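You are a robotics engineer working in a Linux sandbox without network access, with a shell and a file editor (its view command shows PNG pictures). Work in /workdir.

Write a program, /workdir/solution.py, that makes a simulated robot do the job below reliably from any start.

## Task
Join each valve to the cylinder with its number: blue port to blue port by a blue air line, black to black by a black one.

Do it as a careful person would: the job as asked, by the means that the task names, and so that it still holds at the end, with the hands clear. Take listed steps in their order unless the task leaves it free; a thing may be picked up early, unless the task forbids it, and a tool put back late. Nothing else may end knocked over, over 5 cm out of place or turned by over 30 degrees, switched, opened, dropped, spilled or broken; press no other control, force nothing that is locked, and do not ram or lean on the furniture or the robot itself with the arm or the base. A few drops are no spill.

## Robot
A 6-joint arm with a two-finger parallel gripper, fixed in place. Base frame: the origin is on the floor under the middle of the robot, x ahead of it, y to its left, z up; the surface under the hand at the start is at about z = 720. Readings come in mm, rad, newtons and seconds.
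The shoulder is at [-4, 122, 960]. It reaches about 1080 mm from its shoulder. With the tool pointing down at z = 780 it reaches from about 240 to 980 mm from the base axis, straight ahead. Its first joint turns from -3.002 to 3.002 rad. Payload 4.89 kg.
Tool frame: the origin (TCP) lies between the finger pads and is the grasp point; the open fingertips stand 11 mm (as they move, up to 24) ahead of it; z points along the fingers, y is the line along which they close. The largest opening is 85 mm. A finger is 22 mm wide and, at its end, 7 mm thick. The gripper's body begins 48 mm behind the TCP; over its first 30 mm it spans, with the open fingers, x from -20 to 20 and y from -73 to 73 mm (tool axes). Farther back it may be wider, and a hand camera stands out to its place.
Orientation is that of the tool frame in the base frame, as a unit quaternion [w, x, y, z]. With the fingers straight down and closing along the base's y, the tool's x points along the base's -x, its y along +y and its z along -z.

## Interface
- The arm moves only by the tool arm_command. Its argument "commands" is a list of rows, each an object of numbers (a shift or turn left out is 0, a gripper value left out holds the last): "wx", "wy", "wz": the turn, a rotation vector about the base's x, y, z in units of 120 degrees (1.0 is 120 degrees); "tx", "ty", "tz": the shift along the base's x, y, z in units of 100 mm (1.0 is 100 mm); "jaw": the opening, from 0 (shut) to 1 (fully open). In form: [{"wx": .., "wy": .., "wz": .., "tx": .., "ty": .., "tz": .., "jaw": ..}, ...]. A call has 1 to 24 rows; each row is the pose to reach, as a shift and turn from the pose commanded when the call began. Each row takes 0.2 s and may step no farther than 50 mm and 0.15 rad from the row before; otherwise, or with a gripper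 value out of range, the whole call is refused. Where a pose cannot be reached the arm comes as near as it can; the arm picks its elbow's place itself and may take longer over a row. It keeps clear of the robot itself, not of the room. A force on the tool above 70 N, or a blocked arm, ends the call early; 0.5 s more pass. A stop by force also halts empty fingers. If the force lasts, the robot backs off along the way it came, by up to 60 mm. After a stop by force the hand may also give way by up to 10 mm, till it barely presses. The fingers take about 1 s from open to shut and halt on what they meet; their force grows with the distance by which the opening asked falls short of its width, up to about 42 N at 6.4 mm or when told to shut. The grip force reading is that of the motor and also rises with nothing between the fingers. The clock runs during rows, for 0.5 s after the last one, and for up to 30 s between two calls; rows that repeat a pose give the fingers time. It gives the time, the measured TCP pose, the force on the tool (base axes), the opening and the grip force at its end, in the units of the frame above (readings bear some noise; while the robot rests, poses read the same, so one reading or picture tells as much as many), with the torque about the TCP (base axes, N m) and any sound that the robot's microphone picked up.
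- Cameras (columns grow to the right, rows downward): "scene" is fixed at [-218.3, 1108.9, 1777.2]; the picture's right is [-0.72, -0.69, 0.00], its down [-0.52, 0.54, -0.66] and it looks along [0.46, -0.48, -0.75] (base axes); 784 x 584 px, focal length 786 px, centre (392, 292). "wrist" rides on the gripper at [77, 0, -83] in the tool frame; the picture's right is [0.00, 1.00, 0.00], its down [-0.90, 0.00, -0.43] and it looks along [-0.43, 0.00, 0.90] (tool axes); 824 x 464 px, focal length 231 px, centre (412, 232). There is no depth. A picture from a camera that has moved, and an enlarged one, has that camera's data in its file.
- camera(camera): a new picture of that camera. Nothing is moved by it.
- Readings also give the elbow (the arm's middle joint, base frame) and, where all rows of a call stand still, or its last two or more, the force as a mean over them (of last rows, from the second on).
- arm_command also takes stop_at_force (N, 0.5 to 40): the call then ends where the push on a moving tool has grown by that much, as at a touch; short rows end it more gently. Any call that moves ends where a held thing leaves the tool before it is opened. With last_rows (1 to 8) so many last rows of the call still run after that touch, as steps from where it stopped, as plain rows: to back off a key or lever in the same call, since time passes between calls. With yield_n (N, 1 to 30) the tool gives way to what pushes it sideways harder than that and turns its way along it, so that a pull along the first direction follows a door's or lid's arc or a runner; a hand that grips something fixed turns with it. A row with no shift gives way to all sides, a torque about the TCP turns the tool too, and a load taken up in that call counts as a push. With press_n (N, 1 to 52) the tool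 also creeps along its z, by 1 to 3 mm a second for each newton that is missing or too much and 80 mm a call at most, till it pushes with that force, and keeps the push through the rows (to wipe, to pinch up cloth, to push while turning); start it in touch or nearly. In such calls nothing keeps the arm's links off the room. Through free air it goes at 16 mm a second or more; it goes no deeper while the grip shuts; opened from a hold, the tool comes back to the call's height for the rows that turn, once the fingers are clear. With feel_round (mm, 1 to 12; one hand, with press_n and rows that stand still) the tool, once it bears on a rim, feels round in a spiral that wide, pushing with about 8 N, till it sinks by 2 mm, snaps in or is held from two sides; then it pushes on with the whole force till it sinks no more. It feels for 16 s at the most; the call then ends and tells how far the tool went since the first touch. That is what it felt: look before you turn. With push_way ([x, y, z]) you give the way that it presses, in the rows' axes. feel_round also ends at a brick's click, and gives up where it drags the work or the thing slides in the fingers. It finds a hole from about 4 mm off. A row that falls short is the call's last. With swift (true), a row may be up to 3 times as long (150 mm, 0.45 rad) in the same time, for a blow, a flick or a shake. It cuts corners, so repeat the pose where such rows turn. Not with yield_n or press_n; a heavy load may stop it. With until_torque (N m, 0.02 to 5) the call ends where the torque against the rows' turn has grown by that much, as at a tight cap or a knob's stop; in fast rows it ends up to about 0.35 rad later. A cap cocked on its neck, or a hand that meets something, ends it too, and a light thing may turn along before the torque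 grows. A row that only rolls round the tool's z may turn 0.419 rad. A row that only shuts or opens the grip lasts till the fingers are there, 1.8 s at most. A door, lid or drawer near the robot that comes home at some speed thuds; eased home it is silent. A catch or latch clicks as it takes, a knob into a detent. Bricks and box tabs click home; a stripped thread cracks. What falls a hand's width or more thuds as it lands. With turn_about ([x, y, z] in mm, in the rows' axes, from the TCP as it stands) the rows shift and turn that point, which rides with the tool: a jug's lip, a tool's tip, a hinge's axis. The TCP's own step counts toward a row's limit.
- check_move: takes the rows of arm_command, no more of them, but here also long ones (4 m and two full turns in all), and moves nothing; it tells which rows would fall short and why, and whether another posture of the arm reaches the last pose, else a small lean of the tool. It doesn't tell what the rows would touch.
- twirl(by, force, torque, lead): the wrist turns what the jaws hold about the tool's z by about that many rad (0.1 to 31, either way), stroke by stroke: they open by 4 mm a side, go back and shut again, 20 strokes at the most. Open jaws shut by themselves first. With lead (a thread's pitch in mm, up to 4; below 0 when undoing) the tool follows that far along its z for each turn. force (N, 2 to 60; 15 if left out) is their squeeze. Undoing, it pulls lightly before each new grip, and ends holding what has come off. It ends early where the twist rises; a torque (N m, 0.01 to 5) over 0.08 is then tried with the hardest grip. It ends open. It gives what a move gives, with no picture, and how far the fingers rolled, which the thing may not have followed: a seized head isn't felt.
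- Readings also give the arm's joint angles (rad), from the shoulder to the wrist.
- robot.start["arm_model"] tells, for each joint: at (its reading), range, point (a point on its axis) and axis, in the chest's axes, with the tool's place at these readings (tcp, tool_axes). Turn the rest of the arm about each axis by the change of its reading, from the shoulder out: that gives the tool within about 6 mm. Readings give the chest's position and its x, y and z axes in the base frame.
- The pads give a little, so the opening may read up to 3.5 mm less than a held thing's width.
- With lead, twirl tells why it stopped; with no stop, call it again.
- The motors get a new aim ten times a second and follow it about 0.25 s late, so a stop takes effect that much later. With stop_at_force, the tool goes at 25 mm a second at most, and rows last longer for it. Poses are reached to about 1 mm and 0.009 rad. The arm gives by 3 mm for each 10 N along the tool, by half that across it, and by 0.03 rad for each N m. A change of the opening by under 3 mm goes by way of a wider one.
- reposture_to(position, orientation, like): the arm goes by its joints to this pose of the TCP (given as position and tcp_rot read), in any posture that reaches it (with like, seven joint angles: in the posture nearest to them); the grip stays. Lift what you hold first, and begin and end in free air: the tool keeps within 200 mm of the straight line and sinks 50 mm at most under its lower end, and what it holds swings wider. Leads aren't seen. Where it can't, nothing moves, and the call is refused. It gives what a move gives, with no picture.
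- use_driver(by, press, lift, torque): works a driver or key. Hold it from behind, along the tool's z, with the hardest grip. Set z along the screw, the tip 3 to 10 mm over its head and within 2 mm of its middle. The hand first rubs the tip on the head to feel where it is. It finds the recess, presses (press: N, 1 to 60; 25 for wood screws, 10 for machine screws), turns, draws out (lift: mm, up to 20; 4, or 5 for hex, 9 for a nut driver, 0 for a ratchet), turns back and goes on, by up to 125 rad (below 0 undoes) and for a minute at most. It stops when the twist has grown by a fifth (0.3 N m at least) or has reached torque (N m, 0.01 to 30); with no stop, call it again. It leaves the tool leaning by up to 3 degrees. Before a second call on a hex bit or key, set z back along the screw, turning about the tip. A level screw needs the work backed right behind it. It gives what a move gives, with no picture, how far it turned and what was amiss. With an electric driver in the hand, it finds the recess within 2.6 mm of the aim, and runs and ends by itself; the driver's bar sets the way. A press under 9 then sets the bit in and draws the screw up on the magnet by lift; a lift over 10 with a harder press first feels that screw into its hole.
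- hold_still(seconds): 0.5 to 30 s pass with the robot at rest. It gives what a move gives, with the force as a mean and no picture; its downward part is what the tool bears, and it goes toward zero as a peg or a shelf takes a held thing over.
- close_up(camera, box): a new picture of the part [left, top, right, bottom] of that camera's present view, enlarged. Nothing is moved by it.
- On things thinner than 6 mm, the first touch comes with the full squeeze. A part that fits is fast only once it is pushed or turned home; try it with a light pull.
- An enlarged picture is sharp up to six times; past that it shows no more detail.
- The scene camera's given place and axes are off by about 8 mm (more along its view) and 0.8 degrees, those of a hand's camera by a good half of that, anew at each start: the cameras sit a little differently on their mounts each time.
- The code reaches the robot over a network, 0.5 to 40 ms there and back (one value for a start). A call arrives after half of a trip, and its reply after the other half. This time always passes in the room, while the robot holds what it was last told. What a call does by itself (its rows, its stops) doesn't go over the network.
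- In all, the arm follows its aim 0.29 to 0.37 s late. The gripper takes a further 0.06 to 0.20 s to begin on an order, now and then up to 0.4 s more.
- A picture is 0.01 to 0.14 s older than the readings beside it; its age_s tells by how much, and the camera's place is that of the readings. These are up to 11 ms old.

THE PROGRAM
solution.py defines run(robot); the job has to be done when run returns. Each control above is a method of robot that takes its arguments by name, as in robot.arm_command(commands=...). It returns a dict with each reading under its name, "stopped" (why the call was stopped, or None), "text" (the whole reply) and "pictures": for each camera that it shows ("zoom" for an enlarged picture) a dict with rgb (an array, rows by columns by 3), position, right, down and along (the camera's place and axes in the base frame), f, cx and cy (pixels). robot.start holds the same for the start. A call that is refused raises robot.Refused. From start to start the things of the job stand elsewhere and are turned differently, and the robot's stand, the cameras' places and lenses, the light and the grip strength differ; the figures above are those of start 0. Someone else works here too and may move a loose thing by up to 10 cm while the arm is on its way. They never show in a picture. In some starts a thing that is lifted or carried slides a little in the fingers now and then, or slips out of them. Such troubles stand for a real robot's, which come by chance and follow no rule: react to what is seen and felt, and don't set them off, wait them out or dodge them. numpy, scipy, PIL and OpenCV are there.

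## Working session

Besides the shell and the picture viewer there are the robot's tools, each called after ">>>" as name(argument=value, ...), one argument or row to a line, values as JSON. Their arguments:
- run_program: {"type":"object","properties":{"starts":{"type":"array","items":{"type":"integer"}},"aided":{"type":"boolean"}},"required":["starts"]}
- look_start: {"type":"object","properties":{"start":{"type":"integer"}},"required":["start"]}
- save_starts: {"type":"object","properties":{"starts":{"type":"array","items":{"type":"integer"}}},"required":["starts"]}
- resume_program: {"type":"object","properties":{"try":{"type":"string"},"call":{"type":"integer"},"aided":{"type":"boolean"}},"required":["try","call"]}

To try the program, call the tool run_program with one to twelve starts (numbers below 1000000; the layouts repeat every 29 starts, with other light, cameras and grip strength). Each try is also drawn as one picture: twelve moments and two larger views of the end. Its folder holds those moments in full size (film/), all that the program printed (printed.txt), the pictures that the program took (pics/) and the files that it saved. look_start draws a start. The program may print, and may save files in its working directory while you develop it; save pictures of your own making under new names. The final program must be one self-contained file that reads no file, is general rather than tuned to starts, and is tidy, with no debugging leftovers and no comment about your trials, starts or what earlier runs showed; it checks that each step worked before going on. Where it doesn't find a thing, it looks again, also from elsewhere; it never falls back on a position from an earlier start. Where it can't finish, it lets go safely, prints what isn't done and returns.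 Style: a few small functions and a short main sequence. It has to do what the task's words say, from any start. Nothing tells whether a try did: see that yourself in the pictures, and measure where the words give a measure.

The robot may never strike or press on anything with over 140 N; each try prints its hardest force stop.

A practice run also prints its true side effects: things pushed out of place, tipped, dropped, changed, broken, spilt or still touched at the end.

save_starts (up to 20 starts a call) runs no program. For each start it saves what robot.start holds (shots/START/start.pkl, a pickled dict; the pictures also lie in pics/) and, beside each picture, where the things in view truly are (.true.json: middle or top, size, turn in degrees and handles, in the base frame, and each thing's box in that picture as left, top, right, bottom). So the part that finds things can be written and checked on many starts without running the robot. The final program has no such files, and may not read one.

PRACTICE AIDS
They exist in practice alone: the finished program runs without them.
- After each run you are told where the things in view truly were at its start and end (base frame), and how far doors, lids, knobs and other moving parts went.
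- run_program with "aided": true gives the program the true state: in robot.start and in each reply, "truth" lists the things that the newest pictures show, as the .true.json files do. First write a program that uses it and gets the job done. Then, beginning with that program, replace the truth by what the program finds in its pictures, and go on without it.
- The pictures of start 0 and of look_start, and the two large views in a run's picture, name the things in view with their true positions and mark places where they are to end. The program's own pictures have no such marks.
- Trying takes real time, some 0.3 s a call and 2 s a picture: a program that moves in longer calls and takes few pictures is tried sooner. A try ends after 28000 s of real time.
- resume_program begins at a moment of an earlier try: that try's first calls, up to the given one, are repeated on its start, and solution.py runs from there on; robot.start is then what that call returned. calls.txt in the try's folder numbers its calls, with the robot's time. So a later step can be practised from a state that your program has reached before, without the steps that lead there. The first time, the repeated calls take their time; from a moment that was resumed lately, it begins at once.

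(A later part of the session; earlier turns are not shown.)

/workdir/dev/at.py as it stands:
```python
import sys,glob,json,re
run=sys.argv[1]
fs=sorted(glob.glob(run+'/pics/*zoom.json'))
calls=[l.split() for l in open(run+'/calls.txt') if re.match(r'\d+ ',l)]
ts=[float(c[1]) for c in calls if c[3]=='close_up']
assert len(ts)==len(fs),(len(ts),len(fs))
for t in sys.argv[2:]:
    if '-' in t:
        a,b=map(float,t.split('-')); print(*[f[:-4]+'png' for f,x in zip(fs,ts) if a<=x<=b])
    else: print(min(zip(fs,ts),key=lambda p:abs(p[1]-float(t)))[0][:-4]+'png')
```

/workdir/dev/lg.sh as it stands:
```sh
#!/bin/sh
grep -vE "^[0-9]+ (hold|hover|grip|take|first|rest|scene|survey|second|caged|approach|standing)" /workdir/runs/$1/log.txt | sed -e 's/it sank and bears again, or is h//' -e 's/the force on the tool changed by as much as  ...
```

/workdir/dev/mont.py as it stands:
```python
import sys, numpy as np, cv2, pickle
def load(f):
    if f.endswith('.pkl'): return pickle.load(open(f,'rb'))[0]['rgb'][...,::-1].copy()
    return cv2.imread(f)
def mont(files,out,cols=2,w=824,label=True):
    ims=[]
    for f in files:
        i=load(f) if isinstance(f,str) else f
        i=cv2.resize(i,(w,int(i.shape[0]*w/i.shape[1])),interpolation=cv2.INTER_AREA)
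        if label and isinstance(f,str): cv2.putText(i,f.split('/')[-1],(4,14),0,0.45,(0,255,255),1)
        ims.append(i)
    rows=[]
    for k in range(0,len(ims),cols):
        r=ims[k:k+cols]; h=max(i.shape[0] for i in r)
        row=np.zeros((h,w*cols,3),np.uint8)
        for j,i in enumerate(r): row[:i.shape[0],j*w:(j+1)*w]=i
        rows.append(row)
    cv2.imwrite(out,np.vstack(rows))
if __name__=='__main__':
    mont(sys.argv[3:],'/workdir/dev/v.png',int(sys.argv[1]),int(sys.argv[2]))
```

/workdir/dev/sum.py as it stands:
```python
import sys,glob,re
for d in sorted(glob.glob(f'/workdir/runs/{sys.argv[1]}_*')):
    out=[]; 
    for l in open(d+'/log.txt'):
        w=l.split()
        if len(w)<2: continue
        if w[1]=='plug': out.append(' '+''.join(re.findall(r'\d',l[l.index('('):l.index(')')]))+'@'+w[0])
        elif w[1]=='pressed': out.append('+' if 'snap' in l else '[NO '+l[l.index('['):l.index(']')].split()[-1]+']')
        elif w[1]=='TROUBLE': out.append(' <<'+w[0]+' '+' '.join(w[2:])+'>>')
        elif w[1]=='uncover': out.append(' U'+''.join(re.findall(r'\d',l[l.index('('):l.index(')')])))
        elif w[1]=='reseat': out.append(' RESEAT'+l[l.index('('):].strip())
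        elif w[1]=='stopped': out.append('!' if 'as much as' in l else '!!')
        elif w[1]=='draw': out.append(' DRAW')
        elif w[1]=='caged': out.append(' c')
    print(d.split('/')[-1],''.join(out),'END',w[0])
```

>>> run_program(
  starts=[34,158,100,130,133,108,112,116,115,132,121,123],
)

```text
start 34: the program ran to its end; ended at 1782 s after 633 calls; force stops 0; side effects: none; picture: runs/028_start34/film.png
truly, at the start (base frame, mm): air line middle [294.0, 755.0, 723.0]; hose coupling middle [341.0, 644.0, 727.0], turned 35.0 degrees; hose coupling middle [378.0, 669.0, 727.0], turned -147.0 degrees; air line middle [229.0, 611.0, 723.0]; hose coupling middle [270.0, 498.0, 727.0], turned -177.0 degrees; hose coupling middle [309.0, 520.0, 727.0], turned -158.0 degrees; air line middle [162.0, 650.0, 724.0]; hose coupling middle [181.0, 530.0, 727.0], turned -162.0 degrees; hose coupling middle [224.0, 547.0, 727.0], turned -153.0 degrees; air line middle [364.0, 861.0, 723.0]; hose coupling middle [406.0, 747.0, 727.0], turned 32.0 degrees; hose coupling middle [444.0, 770.0, 727.0], turned -150.0 degrees; air line middle [615.0, 198.0, 723.0]; hose coupling middle [499.0, 212.0, 727.0], turned -108.0 degrees; hose coupling middle [505.0, 255.0, 727.0], turned -112.0 degrees; air line middle [759.0, 316.0, 724.0]
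truly, at the end (base frame, mm): air line middle [494.0, 502.0, 826.0]; hose coupling middle [445.0, 604.0, 780.0], turned 115.0 degrees; hose coupling middle [418.0, 400.0, 774.0], turned -144.0 degrees; air line middle [518.0, 477.0, 804.0]; hose coupling middle [542.0, 508.0, 780.0], turned -157.0 degrees; hose coupling middle [448.0, 369.0, 774.0], turned -42.0 degrees; air line middle [466.0, 462.0, 803.0]; hose coupling middle [355.0, 462.0, 774.0], turned -68.0 degrees; hose coupling middle [494.0, 556.0, 780.0], turned -41.0 degrees; air line middle [491.0, 478.0, 826.0]; hose coupling middle [386.0, 431.0, 774.0], turned -108.0 degrees; hose coupling middle [589.0, 460.0, 780.0], turned -169.0 degrees; air line middle [505.0, 536.0, 810.0]; hose coupling middle [618.0, 487.0, 780.0], turned 153.0 degrees; hose coupling middle [414.0, 460.0, 774.0], turned 33.0 degrees; air line middle [546.0, 489.0, 798.0]
Trying again: the coupling does not go into its port.
All eight lines are joined.

start 158: the program ran to its end; ended at 1560 s after 550 calls; force stops 0; side effects: none; picture: runs/028_start158/film.png
truly, at the start (base frame, mm): air line middle [129.0, 823.0, 725.0]; hose coupling middle [190.0, 713.0, 727.0], turned 36.0 degrees; hose coupling middle [213.0, 746.0, 727.0], turned 23.0 degrees; air line middle [87.0, 716.0, 723.0]; hose coupling middle [151.0, 614.0, 727.0], turned 44.0 degrees; hose coupling middle [184.0, 644.0, 727.0], turned -138.0 degrees; air line middle [9.0, 689.0, 723.0]; hose coupling middle [71.0, 585.0, 727.0], turned 43.0 degrees; hose coupling middle [104.0, 615.0, 727.0], turned -139.0 degrees; air line middle [194.0, 759.0, 723.0]; hose coupling middle [277.0, 672.0, 727.0], turned 63.0 degrees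; hose coupling middle [304.0, 709.0, 727.0], turned -126.0 degrees; air line middle [437.0, 225.0, 723.0]; hose coupling middle [341.0, 298.0, 727.0], turned -138.0 degrees; hose coupling middle [374.0, 328.0, 727.0], turned -146.0 degrees; air line middle [664.0, 346.0, 723.0]
truly, at the end (base frame, mm): air line middle [386.0, 537.0, 823.0]; hose coupling middle [339.0, 639.0, 780.0], turned 153.0 degrees; hose coupling middle [311.0, 436.0, 774.0], turned -143.0 degrees; air line middle [362.0, 524.0, 805.0]; hose coupling middle [435.0, 543.0, 780.0], turned -142.0 degrees; hose coupling middle [342.0, 405.0, 774.0], turned -35.0 degrees; air line middle [344.0, 523.0, 792.0]; hose coupling middle [387.0, 591.0, 780.0], turned 38.0 degrees; hose coupling middle [249.0, 498.0, 774.0], turned -57.0 degrees; air line middle [401.0, 497.0, 813.0]; hose coupling middle [280.0, 467.0, 774.0], turned -110.0 degrees; hose coupling middle [483.0, 496.0, 780.0], turned -169.0 degrees; air line middle [381.0, 567.0, 799.0]; hose coupling middle [339.0, 464.0, 774.0], turned 27.0 degrees; hose coupling middle [367.0, 667.0, 781.0], turned 132.0 degrees; air line middle [389.0, 569.0, 785.0]
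All eight lines are joined.

start 100: the program ran to its end; ended at 1507 s after 533 calls; force stops 0; side effects: none; picture: runs/028_start100/film.png
truly, at the start (base frame, mm): air line middle [129.0, 823.0, 725.0]; hose coupling middle [190.0, 713.0, 727.0], turned 36.0 degrees; hose coupling middle [213.0, 746.0, 727.0], turned 23.0 degrees; air line middle [87.0, 716.0, 723.0]; hose coupling middle [152.0, 614.0, 727.0], turned 44.0 degrees; hose coupling middle [184.0, 644.0, 727.0], turned -138.0 degrees; air line middle [9.0, 689.0, 723.0]; hose coupling middle [71.0, 585.0, 727.0], turned 43.0 degrees; hose coupling middle [104.0, 615.0, 727.0], turned -139.0 degrees; air line middle [194.0, 759.0, 723.0]; hose coupling middle [277.0, 672.0, 727.0], turned 63.0 degrees; hose coupling middle [304.0, 708.0, 727.0], turned -126.0 degrees; air line middle [437.0, 225.0, 723.0]; hose coupling middle [341.0, 298.0, 727.0], turned -138.0 degrees; hose coupling middle [374.0, 328.0, 727.0], turned -146.0 degrees; air line middle [664.0, 346.0, 723.0]
truly, at the end (base frame, mm): air line middle [387.0, 539.0, 820.0]; hose coupling middle [339.0, 639.0, 780.0], turned 162.0 degrees; hose coupling middle [311.0, 436.0, 774.0], turned -143.0 degrees; air line middle [361.0, 518.0, 805.0]; hose coupling middle [436.0, 542.0, 780.0], turned 179.0 degrees; hose coupling middle [342.0, 405.0, 774.0], turned -59.0 degrees; air line middle [367.0, 553.0, 819.0]; hose coupling middle [387.0, 591.0, 780.0], turned 107.0 degrees; hose coupling middle [249.0, 498.0, 774.0], turned -56.0 degrees; air line middle [405.0, 481.0, 808.0]; hose coupling middle [280.0, 467.0, 774.0], turned -116.0 degrees; hose coupling middle [483.0, 495.0, 780.0], turned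 -172.0 degrees; air line middle [406.0, 567.0, 834.0]; hose coupling middle [339.0, 464.0, 774.0], turned 34.0 degrees; hose coupling middle [367.0, 667.0, 780.0], turned 51.0 degrees; air line middle [415.0, 554.0, 790.0]
All eight lines are joined.

start 130: the program ran to its end; ended at 1968 s after 705 calls; force stops 0; side effects: none; picture: runs/028_start130/film.png
truly, at the start (base frame, mm): air line middle [321.0, 725.0, 723.0]; hose coupling middle [364.0, 612.0, 727.0], turned 32.0 degrees; hose coupling middle [402.0, 635.0, 727.0], turned -149.0 degrees; air line middle [223.0, 516.0, 723.0]; hose coupling middle [331.0, 462.0, 727.0], turned 75.0 degrees; hose coupling middle [343.0, 505.0, 727.0], turned -106.0 degrees; air line middle [193.0, 652.0, 723.0]; hose coupling middle [260.0, 552.0, 727.0], turned 46.0 degrees; hose coupling middle [292.0, 583.0, 727.0], turned -136.0 degrees; air line middle [345.0, 842.0, 723.0]; hose coupling middle [377.0, 725.0, 727.0], turned 27.0 degrees; hose coupling middle [418.0, 745.0, 727.0], turned -155.0 degrees; air line middle [642.0, 138.0, 724.0]; hose coupling middle [533.0, 201.0, 727.0], turned 55.0 degrees; hose coupling middle [569.0, 226.0, 727.0], turned 42.0 degrees; air line middle [756.0, 180.0, 723.0]
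truly, at the end (base frame, mm): air line middle [527.0, 471.0, 829.0]; hose coupling middle [481.0, 569.0, 780.0], turned -174.0 degrees; hose coupling middle [453.0, 365.0, 774.0], turned -128.0 degrees; air line middle [579.0, 427.0, 822.0]; hose coupling middle [577.0, 472.0, 780.0], turned -157.0 degrees; hose coupling middle [484.0, 334.0, 774.0], turned -36.0 degrees; air line middle [501.0, 458.0, 810.0]; hose coupling middle [529.0, 521.0, 780.0], turned 68.0 degrees; hose coupling middle [390.0, 427.0, 774.0], turned -69.0 degrees; air line middle [528.0, 462.0, 833.0]; hose coupling middle [421.0, 396.0, 774.0], turned -116.0 degrees; hose coupling middle [625.0, 424.0, 780.0], turned -34.0 degrees; air line middle [559.0, 478.0, 793.0]; hose coupling middle [653.0, 452.0, 780.0], turned -155.0 degrees; hose coupling middle [450.0, 424.0, 774.0], turned 19.0 degrees; air line middle [507.0, 455.0, 780.0]
Trying again: the coupling does not go into its port.
Trying again: the coupling does not go into its port.
All eight lines are joined.

start 133: the program ran to its end; ended at 2205 s after 816 calls; force stops 0; side effects: none; picture: runs/028_start133/film.png
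truly, at the start (base frame, mm): air line middle [229.0, 693.0, 723.0]; hose coupling middle [299.0, 592.0, 727.0], turned 52.0 degrees; hose coupling middle [327.0, 627.0, 727.0], turned -128.0 degrees; air line middle [139.0, 687.0, 723.0]; hose coupling middle [224.0, 603.0, 727.0], turned 53.0 degrees; hose coupling middle [243.0, 627.0, 727.0], turned -128.0 degrees; air line middle [53.0, 623.0, 724.0]; hose coupling middle [141.0, 543.0, 728.0], turned -85.0 degrees; hose coupling middle [160.0, 587.0, 727.0], turned 80.0 degrees; air line middle [273.0, 746.0, 723.0]; hose coupling middle [352.0, 655.0, 727.0], turned 53.0 degrees; hose coupling middle [380.0, 690.0, 727.0], turned -129.0 degrees; air line middle [592.0, 137.0, 724.0]; hose coupling middle [472.0, 153.0, 727.0], turned -111.0 degrees; hose coupling middle [490.0, 207.0, 727.0], turned -113.0 degrees; air line middle [543.0, 206.0, 724.0]
truly, at the end (base frame, mm): air line middle [455.0, 452.0, 825.0]; hose coupling middle [410.0, 569.0, 780.0], turned 131.0 degrees; hose coupling middle [381.0, 365.0, 774.0], turned 171.0 degrees; air line middle [363.0, 504.0, 779.0]; hose coupling middle [320.0, 427.0, 774.0], turned -72.0 degrees; hose coupling middle [458.0, 521.0, 780.0], turned 156.0 degrees; air line middle [435.0, 437.0, 798.0]; hose coupling middle [506.0, 473.0, 780.0], turned 86.0 degrees; hose coupling middle [413.0, 334.0, 774.0], turned 138.0 degrees; air line middle [469.0, 358.0, 811.0]; hose coupling middle [554.0, 425.0, 780.0], turned 74.0 degrees; hose coupling middle [351.0, 396.0, 774.0], turned -167.0 degrees; air line middle [456.0, 460.0, 791.0]; hose coupling middle [410.0, 393.0, 774.0], turned -99.0 degrees; hose coupling middle [438.0, 596.0, 780.0], turned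 129.0 degrees; air line middle [475.0, 463.0, 790.0]
Trying again: the coupling does not go into its port.
Trying again: the fingers missed the coupling.
Trying again: the fingers missed the coupling.
All eight lines are joined.

start 108: the program ran to its end; ended at 1504 s after 549 calls; force stops 0; side effects: none; picture: runs/028_start108/film.png
truly, at the start (base frame, mm): air line middle [329.0, 766.0, 723.0]; hose coupling middle [377.0, 655.0, 727.0], turned 35.0 degrees; hose coupling middle [414.0, 680.0, 727.0], turned -147.0 degrees; air line middle [196.0, 568.0, 725.0]; hose coupling middle [293.0, 495.0, 727.0], turned 72.0 degrees; hose coupling middle [308.0, 537.0, 727.0], turned -110.0 degrees; air line middle [185.0, 691.0, 723.0]; hose coupling middle [225.0, 578.0, 727.0], turned 32.0 degrees; hose coupling middle [264.0, 600.0, 727.0], turned -150.0 degrees; air line middle [462.0, 872.0, 723.0]; hose coupling middle [525.0, 770.0, 727.0], turned 42.0 degrees; hose coupling middle [559.0, 799.0, 727.0], turned -139.0 degrees; air line middle [531.0, 212.0, 722.0]; hose coupling middle [484.0, 324.0, 727.0], turned 12.0 degrees; hose coupling middle [528.0, 334.0, 727.0], turned 12.0 degrees; air line middle [756.0, 256.0, 723.0]
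truly, at the end (base frame, mm): air line middle [451.0, 547.0, 819.0]; hose coupling middle [452.0, 435.0, 774.0], turned -136.0 degrees; hose coupling middle [481.0, 639.0, 780.0], turned 174.0 degrees; air line middle [496.0, 509.0, 797.0]; hose coupling middle [484.0, 404.0, 774.0], turned -54.0 degrees; hose coupling middle [577.0, 543.0, 780.0], turned -170.0 degrees; air line middle [505.0, 541.0, 807.0]; hose coupling middle [529.0, 592.0, 780.0], turned 75.0 degrees; hose coupling middle [390.0, 498.0, 774.0], turned -82.0 degrees; air line middle [526.0, 520.0, 809.0]; hose coupling middle [422.0, 467.0, 774.0], turned -117.0 degrees; hose coupling middle [625.0, 495.0, 780.0], turned -131.0 degrees; air line middle [488.0, 580.0, 776.0]; hose coupling middle [481.0, 463.0, 774.0], turned 37.0 degrees; hose coupling middle [508.0, 667.0, 780.0], turned 27.0 degrees; air line middle [561.0, 475.0, 777.0]
All eight lines are joined.

start 112: the program ran to its end; ended at 1879 s after 675 calls; force stops 0; side effects: none; picture: runs/028_start112/film.png
truly, at the start (base frame, mm): air line middle [243.0, 852.0, 723.0]; hose coupling middle [336.0, 775.0, 727.0], turned 62.0 degrees; hose coupling middle [358.0, 814.0, 727.0], turned -120.0 degrees; air line middle [174.0, 686.0, 723.0]; hose coupling middle [248.0, 590.0, 727.0], turned 49.0 degrees; hose coupling middle [278.0, 624.0, 727.0], turned -133.0 degrees; air line middle [267.0, 780.0, 723.0]; hose coupling middle [348.0, 696.0, 727.0], turned 45.0 degrees; hose coupling middle [379.0, 727.0, 727.0], turned -136.0 degrees; air line middle [389.0, 904.0, 723.0]; hose coupling middle [503.0, 864.0, 727.0], turned 83.0 degrees; hose coupling middle [510.0, 909.0, 727.0],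 turned -99.0 degrees; air line middle [573.0, 304.0, 723.0]; hose coupling middle [475.0, 375.0, 727.0], turned -137.0 degrees; hose coupling middle [507.0, 406.0, 727.0], turned -145.0 degrees; air line middle [781.0, 430.0, 723.0]
truly, at the end (base frame, mm): air line middle [418.0, 642.0, 838.0]; hose coupling middle [417.0, 542.0, 774.0], turned -124.0 degrees; hose coupling middle [445.0, 746.0, 780.0], turned -84.0 degrees; air line middle [457.0, 609.0, 826.0]; hose coupling middle [355.0, 604.0, 774.0], turned -59.0 degrees; hose coupling middle [493.0, 697.0, 780.0], turned -143.0 degrees; air line middle [473.0, 608.0, 814.0]; hose coupling middle [448.0, 511.0, 774.0], turned -29.0 degrees; hose coupling middle [542.0, 649.0, 780.0], turned -63.0 degrees; air line middle [515.0, 610.0, 815.0]; hose coupling middle [589.0, 600.0, 780.0], turned -156.0 degrees; hose coupling middle [386.0, 573.0, 774.0], turned -123.0 degrees; air line middle [512.0, 659.0, 806.0]; hose coupling middle [617.0, 629.0, 780.0], turned -150.0 degrees; hose coupling middle [415.0, 601.0, 775.0], turned 17.0 degrees; air line middle [485.0, 694.0, 796.0]
Trying again: the coupling does not go into its port.
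Trying again: no line was found that can be taken.
All eight lines are joined.

start 116: the program ran to its end; ended at 1798 s after 621 calls; force stops 0; side effects: none; picture: runs/028_start116/film.png
truly, at the start (base frame, mm): air line middle [224.0, 856.0, 723.0]; hose coupling middle [287.0, 753.0, 727.0], turned 44.0 degrees; hose coupling middle [320.0, 783.0, 727.0], turned -143.0 degrees; air line middle [150.0, 779.0, 725.0]; hose coupling middle [218.0, 681.0, 727.0], turned 41.0 degrees; hose coupling middle [244.0, 705.0, 727.0], turned 25.0 degrees; air line middle [219.0, 729.0, 723.0]; hose coupling middle [309.0, 650.0, 727.0], turned 60.0 degrees; hose coupling middle [333.0, 687.0, 727.0], turned -122.0 degrees; air line middle [319.0, 821.0, 723.0]; hose coupling middle [371.0, 710.0, 727.0], turned 57.0 degrees; hose coupling middle [396.0, 747.0, 727.0], turned -124.0 degrees; air line middle [553.0, 205.0, 723.0]; hose coupling middle [482.0, 303.0, 727.0], turned 25.0 degrees; hose coupling middle [523.0, 322.0, 727.0], turned 25.0 degrees; air line middle [696.0, 358.0, 724.0]
truly, at the end (base frame, mm): air line middle [480.0, 557.0, 805.0]; hose coupling middle [355.0, 533.0, 774.0], turned -104.0 degrees; hose coupling middle [494.0, 627.0, 780.0], turned 54.0 degrees; air line middle [509.0, 512.0, 786.0]; hose coupling middle [541.0, 579.0, 780.0], turned 83.0 degrees; hose coupling middle [448.0, 440.0, 774.0], turned -33.0 degrees; air line middle [438.0, 594.0, 801.0]; hose coupling middle [417.0, 471.0, 774.0], turned -124.0 degrees; hose coupling middle [445.0, 675.0, 780.0], turned -112.0 degrees; air line middle [514.0, 473.0, 818.0]; hose coupling middle [386.0, 502.0, 774.0], turned -115.0 degrees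; hose coupling middle [590.0, 530.0, 780.0], turned -57.0 degrees; air line middle [526.0, 513.0, 785.0]; hose coupling middle [414.0, 531.0, 774.0], turned 26.0 degrees; hose coupling middle [617.0, 558.0, 780.0], turned 101.0 degrees; air line middle [413.0, 623.0, 797.0]
All eight lines are joined.

start 115: the program ran to its end; ended at 1796 s after 633 calls; force stops 0; side effects: none; picture: runs/028_start115/film.png
truly, at the start (base frame, mm): air line middle [177.0, 605.0, 723.0]; hose coupling middle [285.0, 551.0, 727.0], turned 78.0 degrees; hose coupling middle [297.0, 594.0, 727.0], turned -107.0 degrees; air line middle [177.0, 592.0, 725.0]; hose coupling middle [184.0, 468.0, 727.0], turned 33.0 degrees; hose coupling middle [221.0, 492.0, 727.0], turned -148.0 degrees; air line middle [25.0, 639.0, 723.0]; hose coupling middle [120.0, 565.0, 727.0], turned 65.0 degrees; hose coupling middle [141.0, 606.0, 727.0], turned -9.0 degrees; air line middle [316.0, 802.0, 723.0]; hose coupling middle [375.0, 697.0, 727.0], turned 42.0 degrees; hose coupling middle [409.0, 725.0, 727.0], turned -141.0 degrees; air line middle [518.0, 241.0, 723.0]; hose coupling middle [434.0, 304.0, 727.0], turned -113.0 degrees; hose coupling middle [452.0, 345.0, 727.0], turned 70.0 degrees; air line middle [587.0, 255.0, 723.0]
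truly, at the end (base frame, mm): air line middle [323.0, 516.0, 840.0]; hose coupling middle [346.0, 400.0, 774.0], turned -152.0 degrees; hose coupling middle [375.0, 604.0, 780.0], turned -35.0 degrees; air line middle [450.0, 437.0, 788.0]; hose coupling middle [470.0, 508.0, 780.0], turned 71.0 degrees; hose coupling middle [377.0, 369.0, 774.0], turned -171.0 degrees; air line middle [338.0, 537.0, 782.0]; hose coupling middle [284.0, 463.0, 774.0], turned -85.0 degrees; hose coupling middle [423.0, 556.0, 780.0], turned -132.0 degrees; air line middle [436.0, 473.0, 808.0]; hose coupling middle [315.0, 431.0, 774.0], turned -124.0 degrees; hose coupling middle [519.0, 460.0, 780.0], turned -169.0 degrees; air line middle [389.0, 484.0, 787.0]; hose coupling middle [450.0, 584.0, 780.0], turned -55.0 degrees; hose coupling middle [313.0, 490.0, 774.0], turned -43.0 degrees; air line middle [360.0, 554.0, 775.0]
All eight lines are joined.

start 132: the program ran to its end; ended at 2208 s after 797 calls; force stops 0; side effects: none; picture: runs/028_start132/film.png
truly, at the start (base frame, mm): air line middle [345.0, 732.0, 723.0]; hose coupling middle [412.0, 629.0, 727.0], turned -137.0 degrees; hose coupling middle [442.0, 663.0, 727.0], turned -139.0 degrees; air line middle [274.0, 783.0, 724.0]; hose coupling middle [326.0, 672.0, 727.0], turned -146.0 degrees; hose coupling middle [357.0, 697.0, 727.0], turned -145.0 degrees; air line middle [212.0, 730.0, 723.0]; hose coupling middle [256.0, 618.0, 727.0], turned 33.0 degrees; hose coupling middle [294.0, 642.0, 727.0], turned -148.0 degrees; air line middle [280.0, 909.0, 723.0]; hose coupling middle [345.0, 807.0, 727.0], turned 44.0 degrees; hose coupling middle [377.0, 837.0, 727.0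], turned -138.0 degrees; air line middle [646.0, 311.0, 723.0]; hose coupling middle [526.0, 327.0, 727.0], turned -110.0 degrees; hose coupling middle [540.0, 370.0, 727.0], turned -119.0 degrees; air line middle [793.0, 370.0, 723.0]
truly, at the end (base frame, mm): air line middle [459.0, 585.0, 810.0]; hose coupling middle [488.0, 471.0, 774.0], turned -124.0 degrees; hose coupling middle [516.0, 675.0, 780.0], turned 168.0 degrees; air line middle [476.0, 631.0, 798.0]; hose coupling middle [426.0, 533.0, 774.0], turned -84.0 degrees; hose coupling middle [564.0, 627.0, 780.0], turned -82.0 degrees; air line middle [575.0, 512.0, 792.0]; hose coupling middle [612.0, 579.0, 781.0], turned 92.0 degrees; hose coupling middle [518.0, 439.0, 774.0], turned -47.0 degrees; air line middle [572.0, 566.0, 832.0]; hose coupling middle [457.0, 502.0, 774.0], turned -113.0 degrees; hose coupling middle [661.0, 530.0, 780.0], turned 2.0 degrees; air line middle [591.0, 518.0, 790.0]; hose coupling middle [485.0, 530.0, 774.0], turned 36.0 degrees; hose coupling middle [687.0, 558.0, 781.0], turned 92.0 degrees; air line middle [595.0, 604.0, 836.0]
Trying again: the coupling does not go into its port.
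Trying again: the coupling does not go into its port.
Trying again: the fingers missed the coupling.
All eight lines are joined.

start 121: the program ran to its end; ended at 1983 s after 695 calls; force stops 0; side effects: none; picture: runs/028_start121/film.png
truly, at the start (base frame, mm): air line middle [294.0, 755.0, 723.0]; hose coupling middle [341.0, 644.0, 727.0], turned 35.0 degrees; hose coupling middle [378.0, 669.0, 727.0], turned -147.0 degrees; air line middle [228.0, 611.0, 723.0]; hose coupling middle [270.0, 498.0, 727.0], turned -177.0 degrees; hose coupling middle [309.0, 520.0, 727.0], turned -158.0 degrees; air line middle [162.0, 650.0, 724.0]; hose coupling middle [181.0, 530.0, 727.0], turned -162.0 degrees; hose coupling middle [224.0, 547.0, 727.0], turned -153.0 degrees; air line middle [364.0, 861.0, 723.0]; hose coupling middle [406.0, 747.0, 727.0], turned 32.0 degrees; hose coupling middle [444.0, 770.0, 727.0], turned -150.0 degrees; air line middle [615.0, 198.0, 723.0]; hose coupling middle [498.0, 212.0, 727.0], turned -108.0 degrees; hose coupling middle [505.0, 255.0, 727.0], turned -112.0 degrees; air line middle [759.0, 317.0, 724.0]
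truly, at the end (base frame, mm): air line middle [491.0, 507.0, 834.0]; hose coupling middle [445.0, 604.0, 781.0], turned -155.0 degrees; hose coupling middle [417.0, 400.0, 774.0], turned -145.0 degrees; air line middle [420.0, 547.0, 793.0]; hose coupling middle [355.0, 463.0, 774.0], turned -82.0 degrees; hose coupling middle [493.0, 556.0, 780.0], turned -127.0 degrees; air line middle [487.0, 464.0, 802.0]; hose coupling middle [448.0, 369.0, 774.0], turned -66.0 degrees; hose coupling middle [541.0, 508.0, 780.0], turned 163.0 degrees; air line middle [513.0, 451.0, 810.0]; hose coupling middle [386.0, 431.0, 774.0], turned -115.0 degrees; hose coupling middle [589.0, 460.0, 780.0], turned -161.0 degrees; air line middle [520.0, 520.0, 786.0]; hose coupling middle [618.0, 488.0, 780.0], turned -142.0 degrees; hose coupling middle [415.0, 460.0, 774.0], turned 36.0 degrees; air line middle [482.0, 503.0, 798.0]
Trying again: the coupling does not go into its port.
Trying again: the coupling does not go into its port.
All eight lines are joined.

start 123: the program ran to its end; ended at 1535 s after 552 calls; force stops 0; side effects: none; picture: runs/028_start123/film.png
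truly, at the start (base frame, mm): air line middle [378.0, 762.0, 723.0]; hose coupling middle [445.0, 661.0, 727.0], turned 45.0 degrees; hose coupling middle [477.0, 693.0, 727.0], turned -137.0 degrees; air line middle [270.0, 732.0, 723.0]; hose coupling middle [366.0, 658.0, 727.0], turned 64.0 degrees; hose coupling middle [386.0, 698.0, 727.0], turned -118.0 degrees; air line middle [222.0, 672.0, 723.0]; hose coupling middle [306.0, 585.0, 727.0], turned 56.0 degrees; hose coupling middle [332.0, 621.0, 727.0], turned -126.0 degrees; air line middle [443.0, 838.0, 723.0]; hose coupling middle [523.0, 748.0, 727.0], turned 53.0 degrees; hose coupling middle [550.0, 783.0, 727.0], turned -129.0 degrees; air line middle [646.0, 147.0, 717.0]; hose coupling middle [592.0, 256.0, 727.0], turned 14.0 degrees; hose coupling middle [636.0, 267.0, 727.0], turned 13.0 degrees; air line middle [860.0, 278.0, 723.0]
truly, at the end (base frame, mm): air line middle [599.0, 534.0, 817.0]; hose coupling middle [551.0, 639.0, 780.0], turned 163.0 degrees; hose coupling middle [523.0, 436.0, 774.0], turned -115.0 degrees; air line middle [544.0, 576.0, 791.0]; hose coupling middle [461.0, 498.0, 774.0], turned -103.0 degrees; hose coupling middle [599.0, 592.0, 780.0], turned -77.0 degrees; air line middle [550.0, 510.0, 808.0]; hose coupling middle [554.0, 404.0, 774.0], turned -39.0 degrees; hose coupling middle [647.0, 544.0, 780.0], turned -174.0 degrees; air line middle [589.0, 501.0, 874.0]; hose coupling middle [492.0, 467.0, 774.0], turned -136.0 degrees; hose coupling middle [695.0, 495.0, 780.0], turned -132.0 degrees; air line middle [522.0, 586.0, 798.0]; hose coupling middle [579.0, 667.0, 780.0], turned -130.0 degrees; hose coupling middle [551.0, 464.0, 774.0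], turned 67.0 degrees; air line middle [631.0, 473.0, 778.0]
All eight lines are joined.
```

```bash
cd /workdir; python3 dev/sum.py 028
```

```text
028_start100  013@107+ 112@189+ 012@285+ 110@363+ 011@458+ 113@539+ 010@645+ 111@731+ 000@846+ 101@941+ 003@1034+ 102@1118+ 001@1206+ 103@1283+ 002@1370+ 100@1453+ END 1507
028_start108  013@111+ 112@193+ 012@288+ 110@363+ 011@461[NO 2.2] 011@504+ 113@574+ 010@676+ 111@754+ 000@864+ 101@945+ 003@1030+ 102@1110+ 001@1197+ 103@1273+ c 002@1375+ 100@1454+ END 1504
028_start112  013@111+ 112@193+ 012@290+ 110@370+ 011@463+ 113@547+ 010@651+ 111@732+ U102! 003@895+ 102@978+ 000@1066+ c 101@1169+ 001@1264+ 001@1377+ c <<1470 the coupling does not go into its port>> 103@1560+ <<1605 no line was found that can be taken>> c 002@1716+ c 100@1825+ END 1879
028_start115  013@108+ 112@190+ 012@283+ 110@362+ U011! 011@511+ 113@593+ 010@691+ 111@770+ 000@884 000@898+ 000@1003+ 000@1113+ 101@1217+ 003@1300+ 102@1384+ 001@1468+ 103@1544+ 002@1634+ 100@1715[NO 2.6] 100@1752+ END 1796
028_start116  013@110+ 112@191+ 012@290+ 110@368+ 011@470+ 113@553+ 010@657+ 111@738+ 003@854+ 003@964+ 003@1074+ 102@1210+ 000@1302+ 101@1383+ 001@1467+ 103@1544[NO 3.7] 103@1571+ 002@1662+ 100@1747+ END 1798
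028_start121  013@110+ 112@192+ 012@289+ 110@376+ U113 011@517+ 113@601+ 010@702+ 111@784 111@792+ 000@907+ 101@991[NO 3.2] 101@1019[NO 1.8] 101@1041[NO 3.7] <<1066 the coupling does not go into its port>> 101@1164[NO 2.8] 101@1197 101@1200[NO 1.9] <<1236 the coupling does not go into its port>>! U101! 101@1377+ 003@1471+ 102@1556[NO 1.4] 102@1595+ 001@1679+ 103@1754+ 002@1849+ 100@1930+ END 1983
028_start123  013@108+ 112@190+ 012@283+ 110@359+ U113! 011@502+ 113@583+ 010@684+ 111@765+ 000@877+ 101@963+ 003@1050+ 102@1137+ 001@1225+ 103@1304+ 002@1396+ 100@1475+! END 1534
028_start130  013@111+ 112@195 <<202 the coupling does not go into its port>>! 013@337+ c 112@433 <<440 the coupling does not go into its port>>! 112@544+ 012@639+! 110@718+ 011@814+ 113@894+ 010@992+ 111@1074+ 003@1189+ 102@1272+ 000@1356+ 101@1436+ U103! 001@1579+ 103@1655+ U100 U100 002@1831+ 100@1915+ END 1968
028_start132  013@109+ 112@197+ 012@294+ 110@373+ 011@467+ 113@548[NO 3.3] 113@577[NO 2.2] 113@600[NO 2.3] <<629 the coupling does not go into its port>> U113! U113!! 113@842 <<867 the coupling does not go into its port>>! 113@981+!!!! c 010@1111+ 111@1193[NO 2.9] 111@1220+ 000@1332+ 101@1420+ 003@1508+ 102@1591+ 001@1679+ <<1747 the fingers missed the coupling>> U103 c 103@1881+ U100! U100! 002@2060+ 100@2142+!!!! END 2208
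028_start133  013@114+ 112@198 <<205 the coupling does not go into its port>>! 013@341+ 013@478+ 112@602+ U011! 011@744+ 113@827+ 012@924+ 110@998+ DRAW!! <<1136 the fingers missed the coupling>> DRAW!! <<1269 the fingers missed the coupling>>! c 010@1367+ 111@1446+ 000@1560+ 101@1642+ 003@1728+ 102@1809+ 001@1900 001@1912+ 103@1982+ 002@2070 002@2083+ 100@2155+ END 2205
028_start158  013@109+ 112@192+ 012@288+ 110@367+ 011@463+ 113@547+ U102! 003@714+ 102@799+ 010@904+ 111@984+ 000@1080+ 101@1164+ 001@1256+ 103@1334+ 002@1421+ 100@1509+ END 1560
028_start34  013@108+ 112@191+ 012@286+ 110@366+ U113! 011@511+ 113@593+ U102! 003@759+ 102@842 <<852 the coupling does not go into its port>>! 102@956+!!! 010@1067+ 111@1148+ 000@1243+ 101@1326+ 001@1420+ 103@1511+ U100! 002@1649+ 100@1730+ END 1782
```

View /workdir/runs/028_start133/film.png

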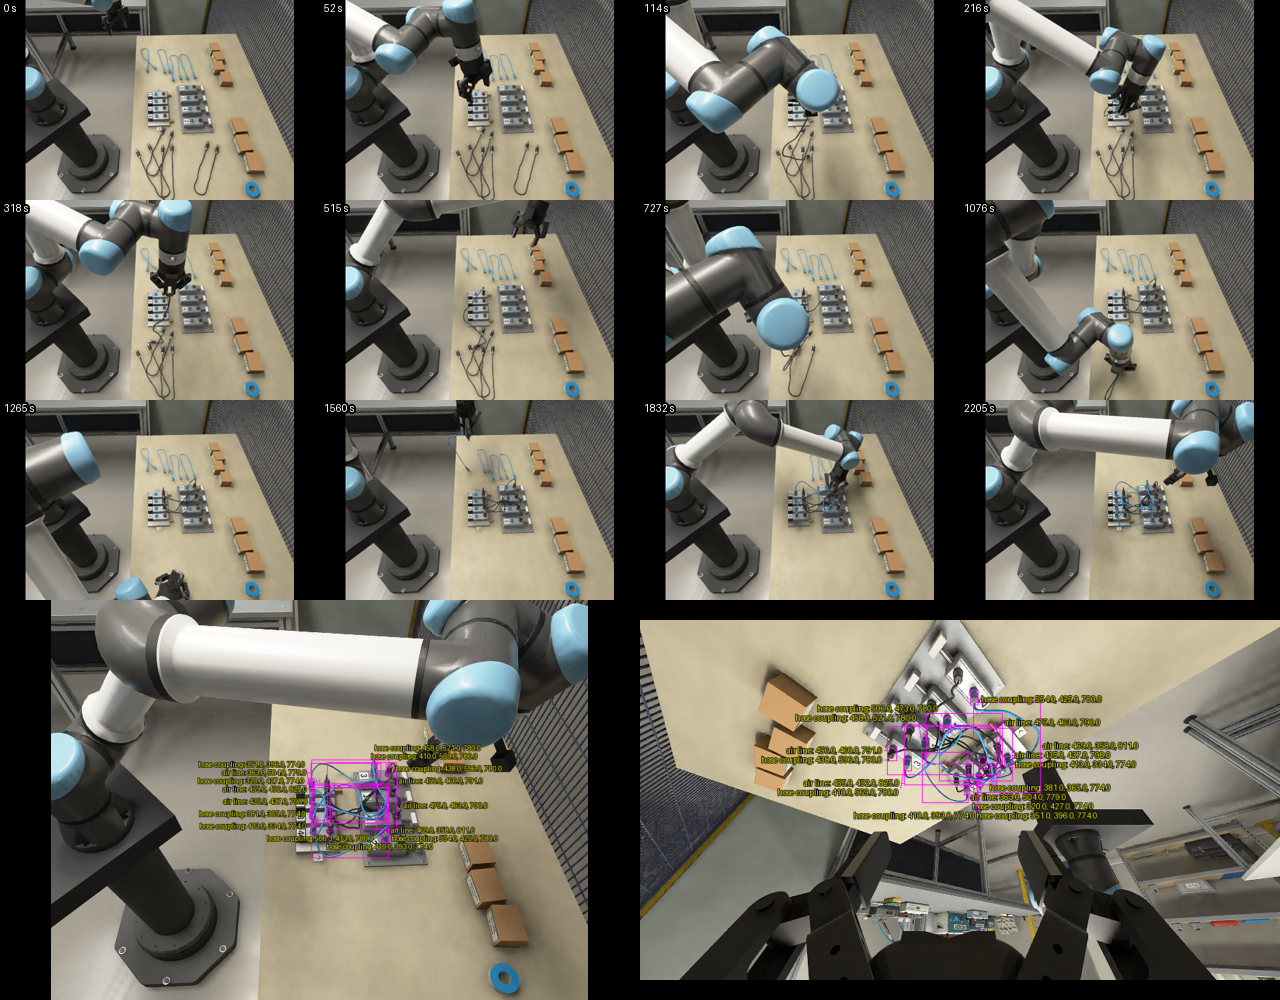

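```bash
cd /workdir; f(){ echo "== $1"; cut -c1-175 runs/028_start$1/log.txt | sed -e 's/the force on the tool changed by as much as was asked; the commanded p//' | awk -v a=$2 -v b=$3 '$1>=a && $1<=b'; }; f 130 160 545; f 133 165 605
```

```text
== 130
178 hover 0.58 0.38
183 grip 13.20 [ 0.   0.  -0.1]
195 approach 0.02 0.00 0.00 wind -49
195 plug (1, 1, 2) 120 [0. 0.]
202 hold 0.35 [-4.1  0.4 -6.7] 49.10 2.71 [-10.3   0.4  12.8] [-0.7  1.2 -0.3]
202 scene 2
202 TROUBLE the coupling does not go into its port
221 hold 0.23 [-4.   0.4 -6.5] 30.76 0.91 [-10.1   0.4  13. ] [ 0.3 -0.8  0.4]
223 stopped stopped in row 6: os [-0.4  0.6 -0.2] [569.4 266.9 753.6]
256 web 1 5 673 {}
273 survey 2 11s black (0.58,0.56 0.83/0.63 b0.0) (0.55,0.53 0.73/0.07 b2.4) (0.54,0.53 0.71/0.50 b0.1) (0.56,- 0.64/0.00 b2.5)
273 second [  95.6 -176.1] 2.48 0.00
273 approach 33.12 79.60 30.60 wind -10
299 grip 13.50 [1.3 0.8 0.1]
301 rest [  90. -194.]
337 approach 0.31 0.50 0.30 wind -4
337 plug (0, 1, 3) -100 [13.5 -3.6]
352 hold 0.58 [1.9 0.1 2.2] 33.58 0.01 [-4.   0.1 24.1] [-0.1 -0.3 -0.2]
357 hold 0.54 [-0.1  0.2  0.6] 32.58 0.44 [-4.   0.2 24.7] [ 0.5 -0.2  0.3]
363 pressed [ 1.  -1.1 -3. ] snap  it sank and bears again, or is h [ 0.5 -0.8  8.8]
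374 scene 3
385 survey 3 10s black (0.61,0.59 0.83/0.63 b0.0) (0.57,0.56 0.78/0.57 b1.8) (0.55,0.54 0.71/0.51 b0.3) (0.60,- 0.66/0.00 b0.0)
385 second [  88.4 -139.8] 0.00 13.00
385 take 76 35 24.00 False 13.00
402 hover 0.60 0.37
407 grip 13.60 [-3.7 -1.   8.5]
412 hold 0.49 [2.8 0.5 1.3] 72.74 1.22 [ 5.4  0.5 25.7] [ 0.  -0.1 -0.8]
418 caged 0.65 [1.9 0.7 0. ] 3.24
420 grip 13.60 [ 0.2 -0.  -0. ]
420 hold 0.48 [0.5 0.1 0. ] 46.34 0.20 [-5.5  0.1 21.7] [ 0.2 -0.  -0. ]
433 approach 0.44 0.00 0.00 wind -89
433 plug (1, 1, 2) 80 [0. 0.]
440 hold 0.38 [ 0.5 -0.2  0.6] 51.83 0.53 [-5.1 -0.1 22.3] [-0.6  0.   0.3]
440 scene 4
440 TROUBLE the coupling does not go into its port
458 hold 0.44 [ 0.3 -0.2  0.1] 47.95 0.07 [-5.2 -0.1 21.8] [-0.4  0.  -0.3]
460 stopped stopped in row 6: os [-0.6 -0.2  0.6] [610.1 278.6 749.1]
494 web 2 5 718 {}
511 survey 4 8s black (0.62,0.61 0.75/0.36 b2.9) (0.61,0.57 0.83/0.63 b0.0) (0.58,0.58 0.73/0.53 b0.0) (0.56,- 0.64/0.00 b0.0)
511 second [  53.1 -204.4] 0.00 4.00
511 take 48 0 24.00 True 4.00
528 hover 0.67 0.69
532 grip 13.60 [-2.  -0.8  6.2]
544 approach 0.19 0.00 0.00 wind -89
544 plug (1, 1, 2) 80 [0. 0.]
== 133
181 hover 0.59 0.69
185 grip 13.40 [ 0.1 -0.1  0.3]
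198 approach 1.99 0.00 0.00 wind -139
198 plug (1, 1, 2) 30 [0. 0.]
205 hold 0.34 [ 0.6 -0.4  0.9] 64.45 1.62 [-5.8 -0.4 21.8] [ 0.4 -0.2  0.3]
205 scene 2
205 TROUBLE the coupling does not go into its port
224 hold 0.28 [0.9 1.7 0.7] 46.36 -2.18 [-5.5  1.7 21.5] [-0.3 -0.4 -0.2]
226 stopped stopped in row 6: os [ 0.1 -0.4  0.6] [473.6 244.8 751.4]
259 web 1 5 580 {}
276 survey 2 10s black (0.45,0.42 0.62/0.18 b2.5) (0.44,0.43 0.35/0.15 b0.0) (0.44,0.42 0.66/0.18 b0.9) (0.45,- 0.64/0.00 b1.5)
276 second [  33.2 -151. ] 1.55 0.00
276 approach 26.32 65.80 24.70 wind -10
301 grip 13.20 [-0.8 -0.8  0.2]
304 rest [  58. -218.]
341 approach 0.12 0.10 0.10 wind -1
341 plug (0, 1, 3) -90 [0. 0.]
355 hold 0.48 [-1.   0.1 -1.2] 32.32 0.04 [-6.8  0.1 20.7] [ 0.  -0.7  0. ]
361 hold 0.53 [ 0.2 -0.1 -0.3] 32.55 0.02 [-6.6 -0.  20.4] [-0.2  0.1 -0.5]
367 pressed [-0.1  0.4  0.2] snap  it sank and bears again, or is h [ 0.1 -0.1  7.2]
378 scene 3
387 survey 3 9s black (0.43,0.42 0.58/0.04 b1.0) (0.41,0.40 0.57/0.27 b1.0) (0.39,- 0.70/0.00 b1.0)
407 survey 4 14s black (0.40,0.39 0.54/0.30 b1.7) (0.38,0.38 0.60/0.27 b1.7) (0.40,- 0.58/0.00 b0.6)
407 second None None None
407 approach 1.51 0.10 0.10 wind 20
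439 grip 13.10 [0.4 0.8 0.3]
441 rest [ 106. -194.]
478 approach 0.11 0.10 0.10 wind 0
478 plug (0, 1, 3) -100 [0. 0.]
491 hold 0.47 [0.3 0.1 0. ] 32.35 0.16 [-5.6  0.1 21.9] [-0.1 -0.5 -1. ]
496 hold 0.54 [-0.1 -0.2  0.2] 33.37 0.35 [-5.7 -0.1 22.1] [-0.3  1.2 -0.3]
502 pressed [-0.2 -0.1  0.1] snap  it sank and bears again, or is h [-0.6 -0.1  7.1]
513 scene 4
527 web 2 5 694 {}
545 survey 5 9s black (0.42,0.40 0.58/0.20 b1.5) (0.36,0.36 0.55/0.20 b2.0) (0.45,- 0.58/0.00 b0.3) (0.44,- 0.54/0.00 b0.7) (0.44,- 0.58/0.00 b1.5)
564 survey 6 15s black (0.45,0.00 0.49/0.28 b0.0) (0.45,0.43 0.47/0.17 b3.0) (0.42,0.38 0.63/0.08 b1.0) (0.37,- 0.64/0.00 b0.0)
564 second [ 106.1 -207. ] 0.00 1.00
564 take 32 0 24.00 True 1.00
585 hover 0.70 0.29
590 grip 13.60 [-0.1 -0.1  0.1]
602 approach 0.54 0.00 0.00 wind -89
602 plug (1, 1, 2) 80 [0. 0.]
```

```bash
cd /workdir; R=runs/028_start133; python3 dev/mont.py 2 780 $(python3 dev/at.py $R 205 224 355) $(python3 dev/at.py runs/028_start130 202 221 440) $R/sv05.jpg runs/028_start130/sv04.jpg; python3 -c "
import pickle,glob
for f in sorted(glob.glob('runs/028*/bench.pkl')): print(f,pickle.load(open(f,'rb'))[3])"
```

```text
runs/028_start100/bench.pkl [157.      142.94531 113.21875]
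runs/028_start108/bench.pkl [135.09521  123.81055  106.259766]
runs/028_start112/bench.pkl [155.29053 153.2959  140.07568]
runs/028_start115/bench.pkl [159.1836  143.82568 126.67871]
runs/028_start116/bench.pkl [135.72754 125.59375 103.875  ]
runs/028_start121/bench.pkl [155.09961  141.9336   108.256836]
runs/028_start123/bench.pkl [171.67285 156.7539  129.90625]
runs/028_start130/bench.pkl [194.42188 184.89062 159.25   ]
runs/028_start132/bench.pkl [146.68066 134.81738 113.     ]
runs/028_start133/bench.pkl [176.42578 170.8418  144.85645]
runs/028_start158/bench.pkl [124.59863 127.6875  121.07666]
runs/028_start34/bench.pkl [146.5332  152.23145 146.14941]
```

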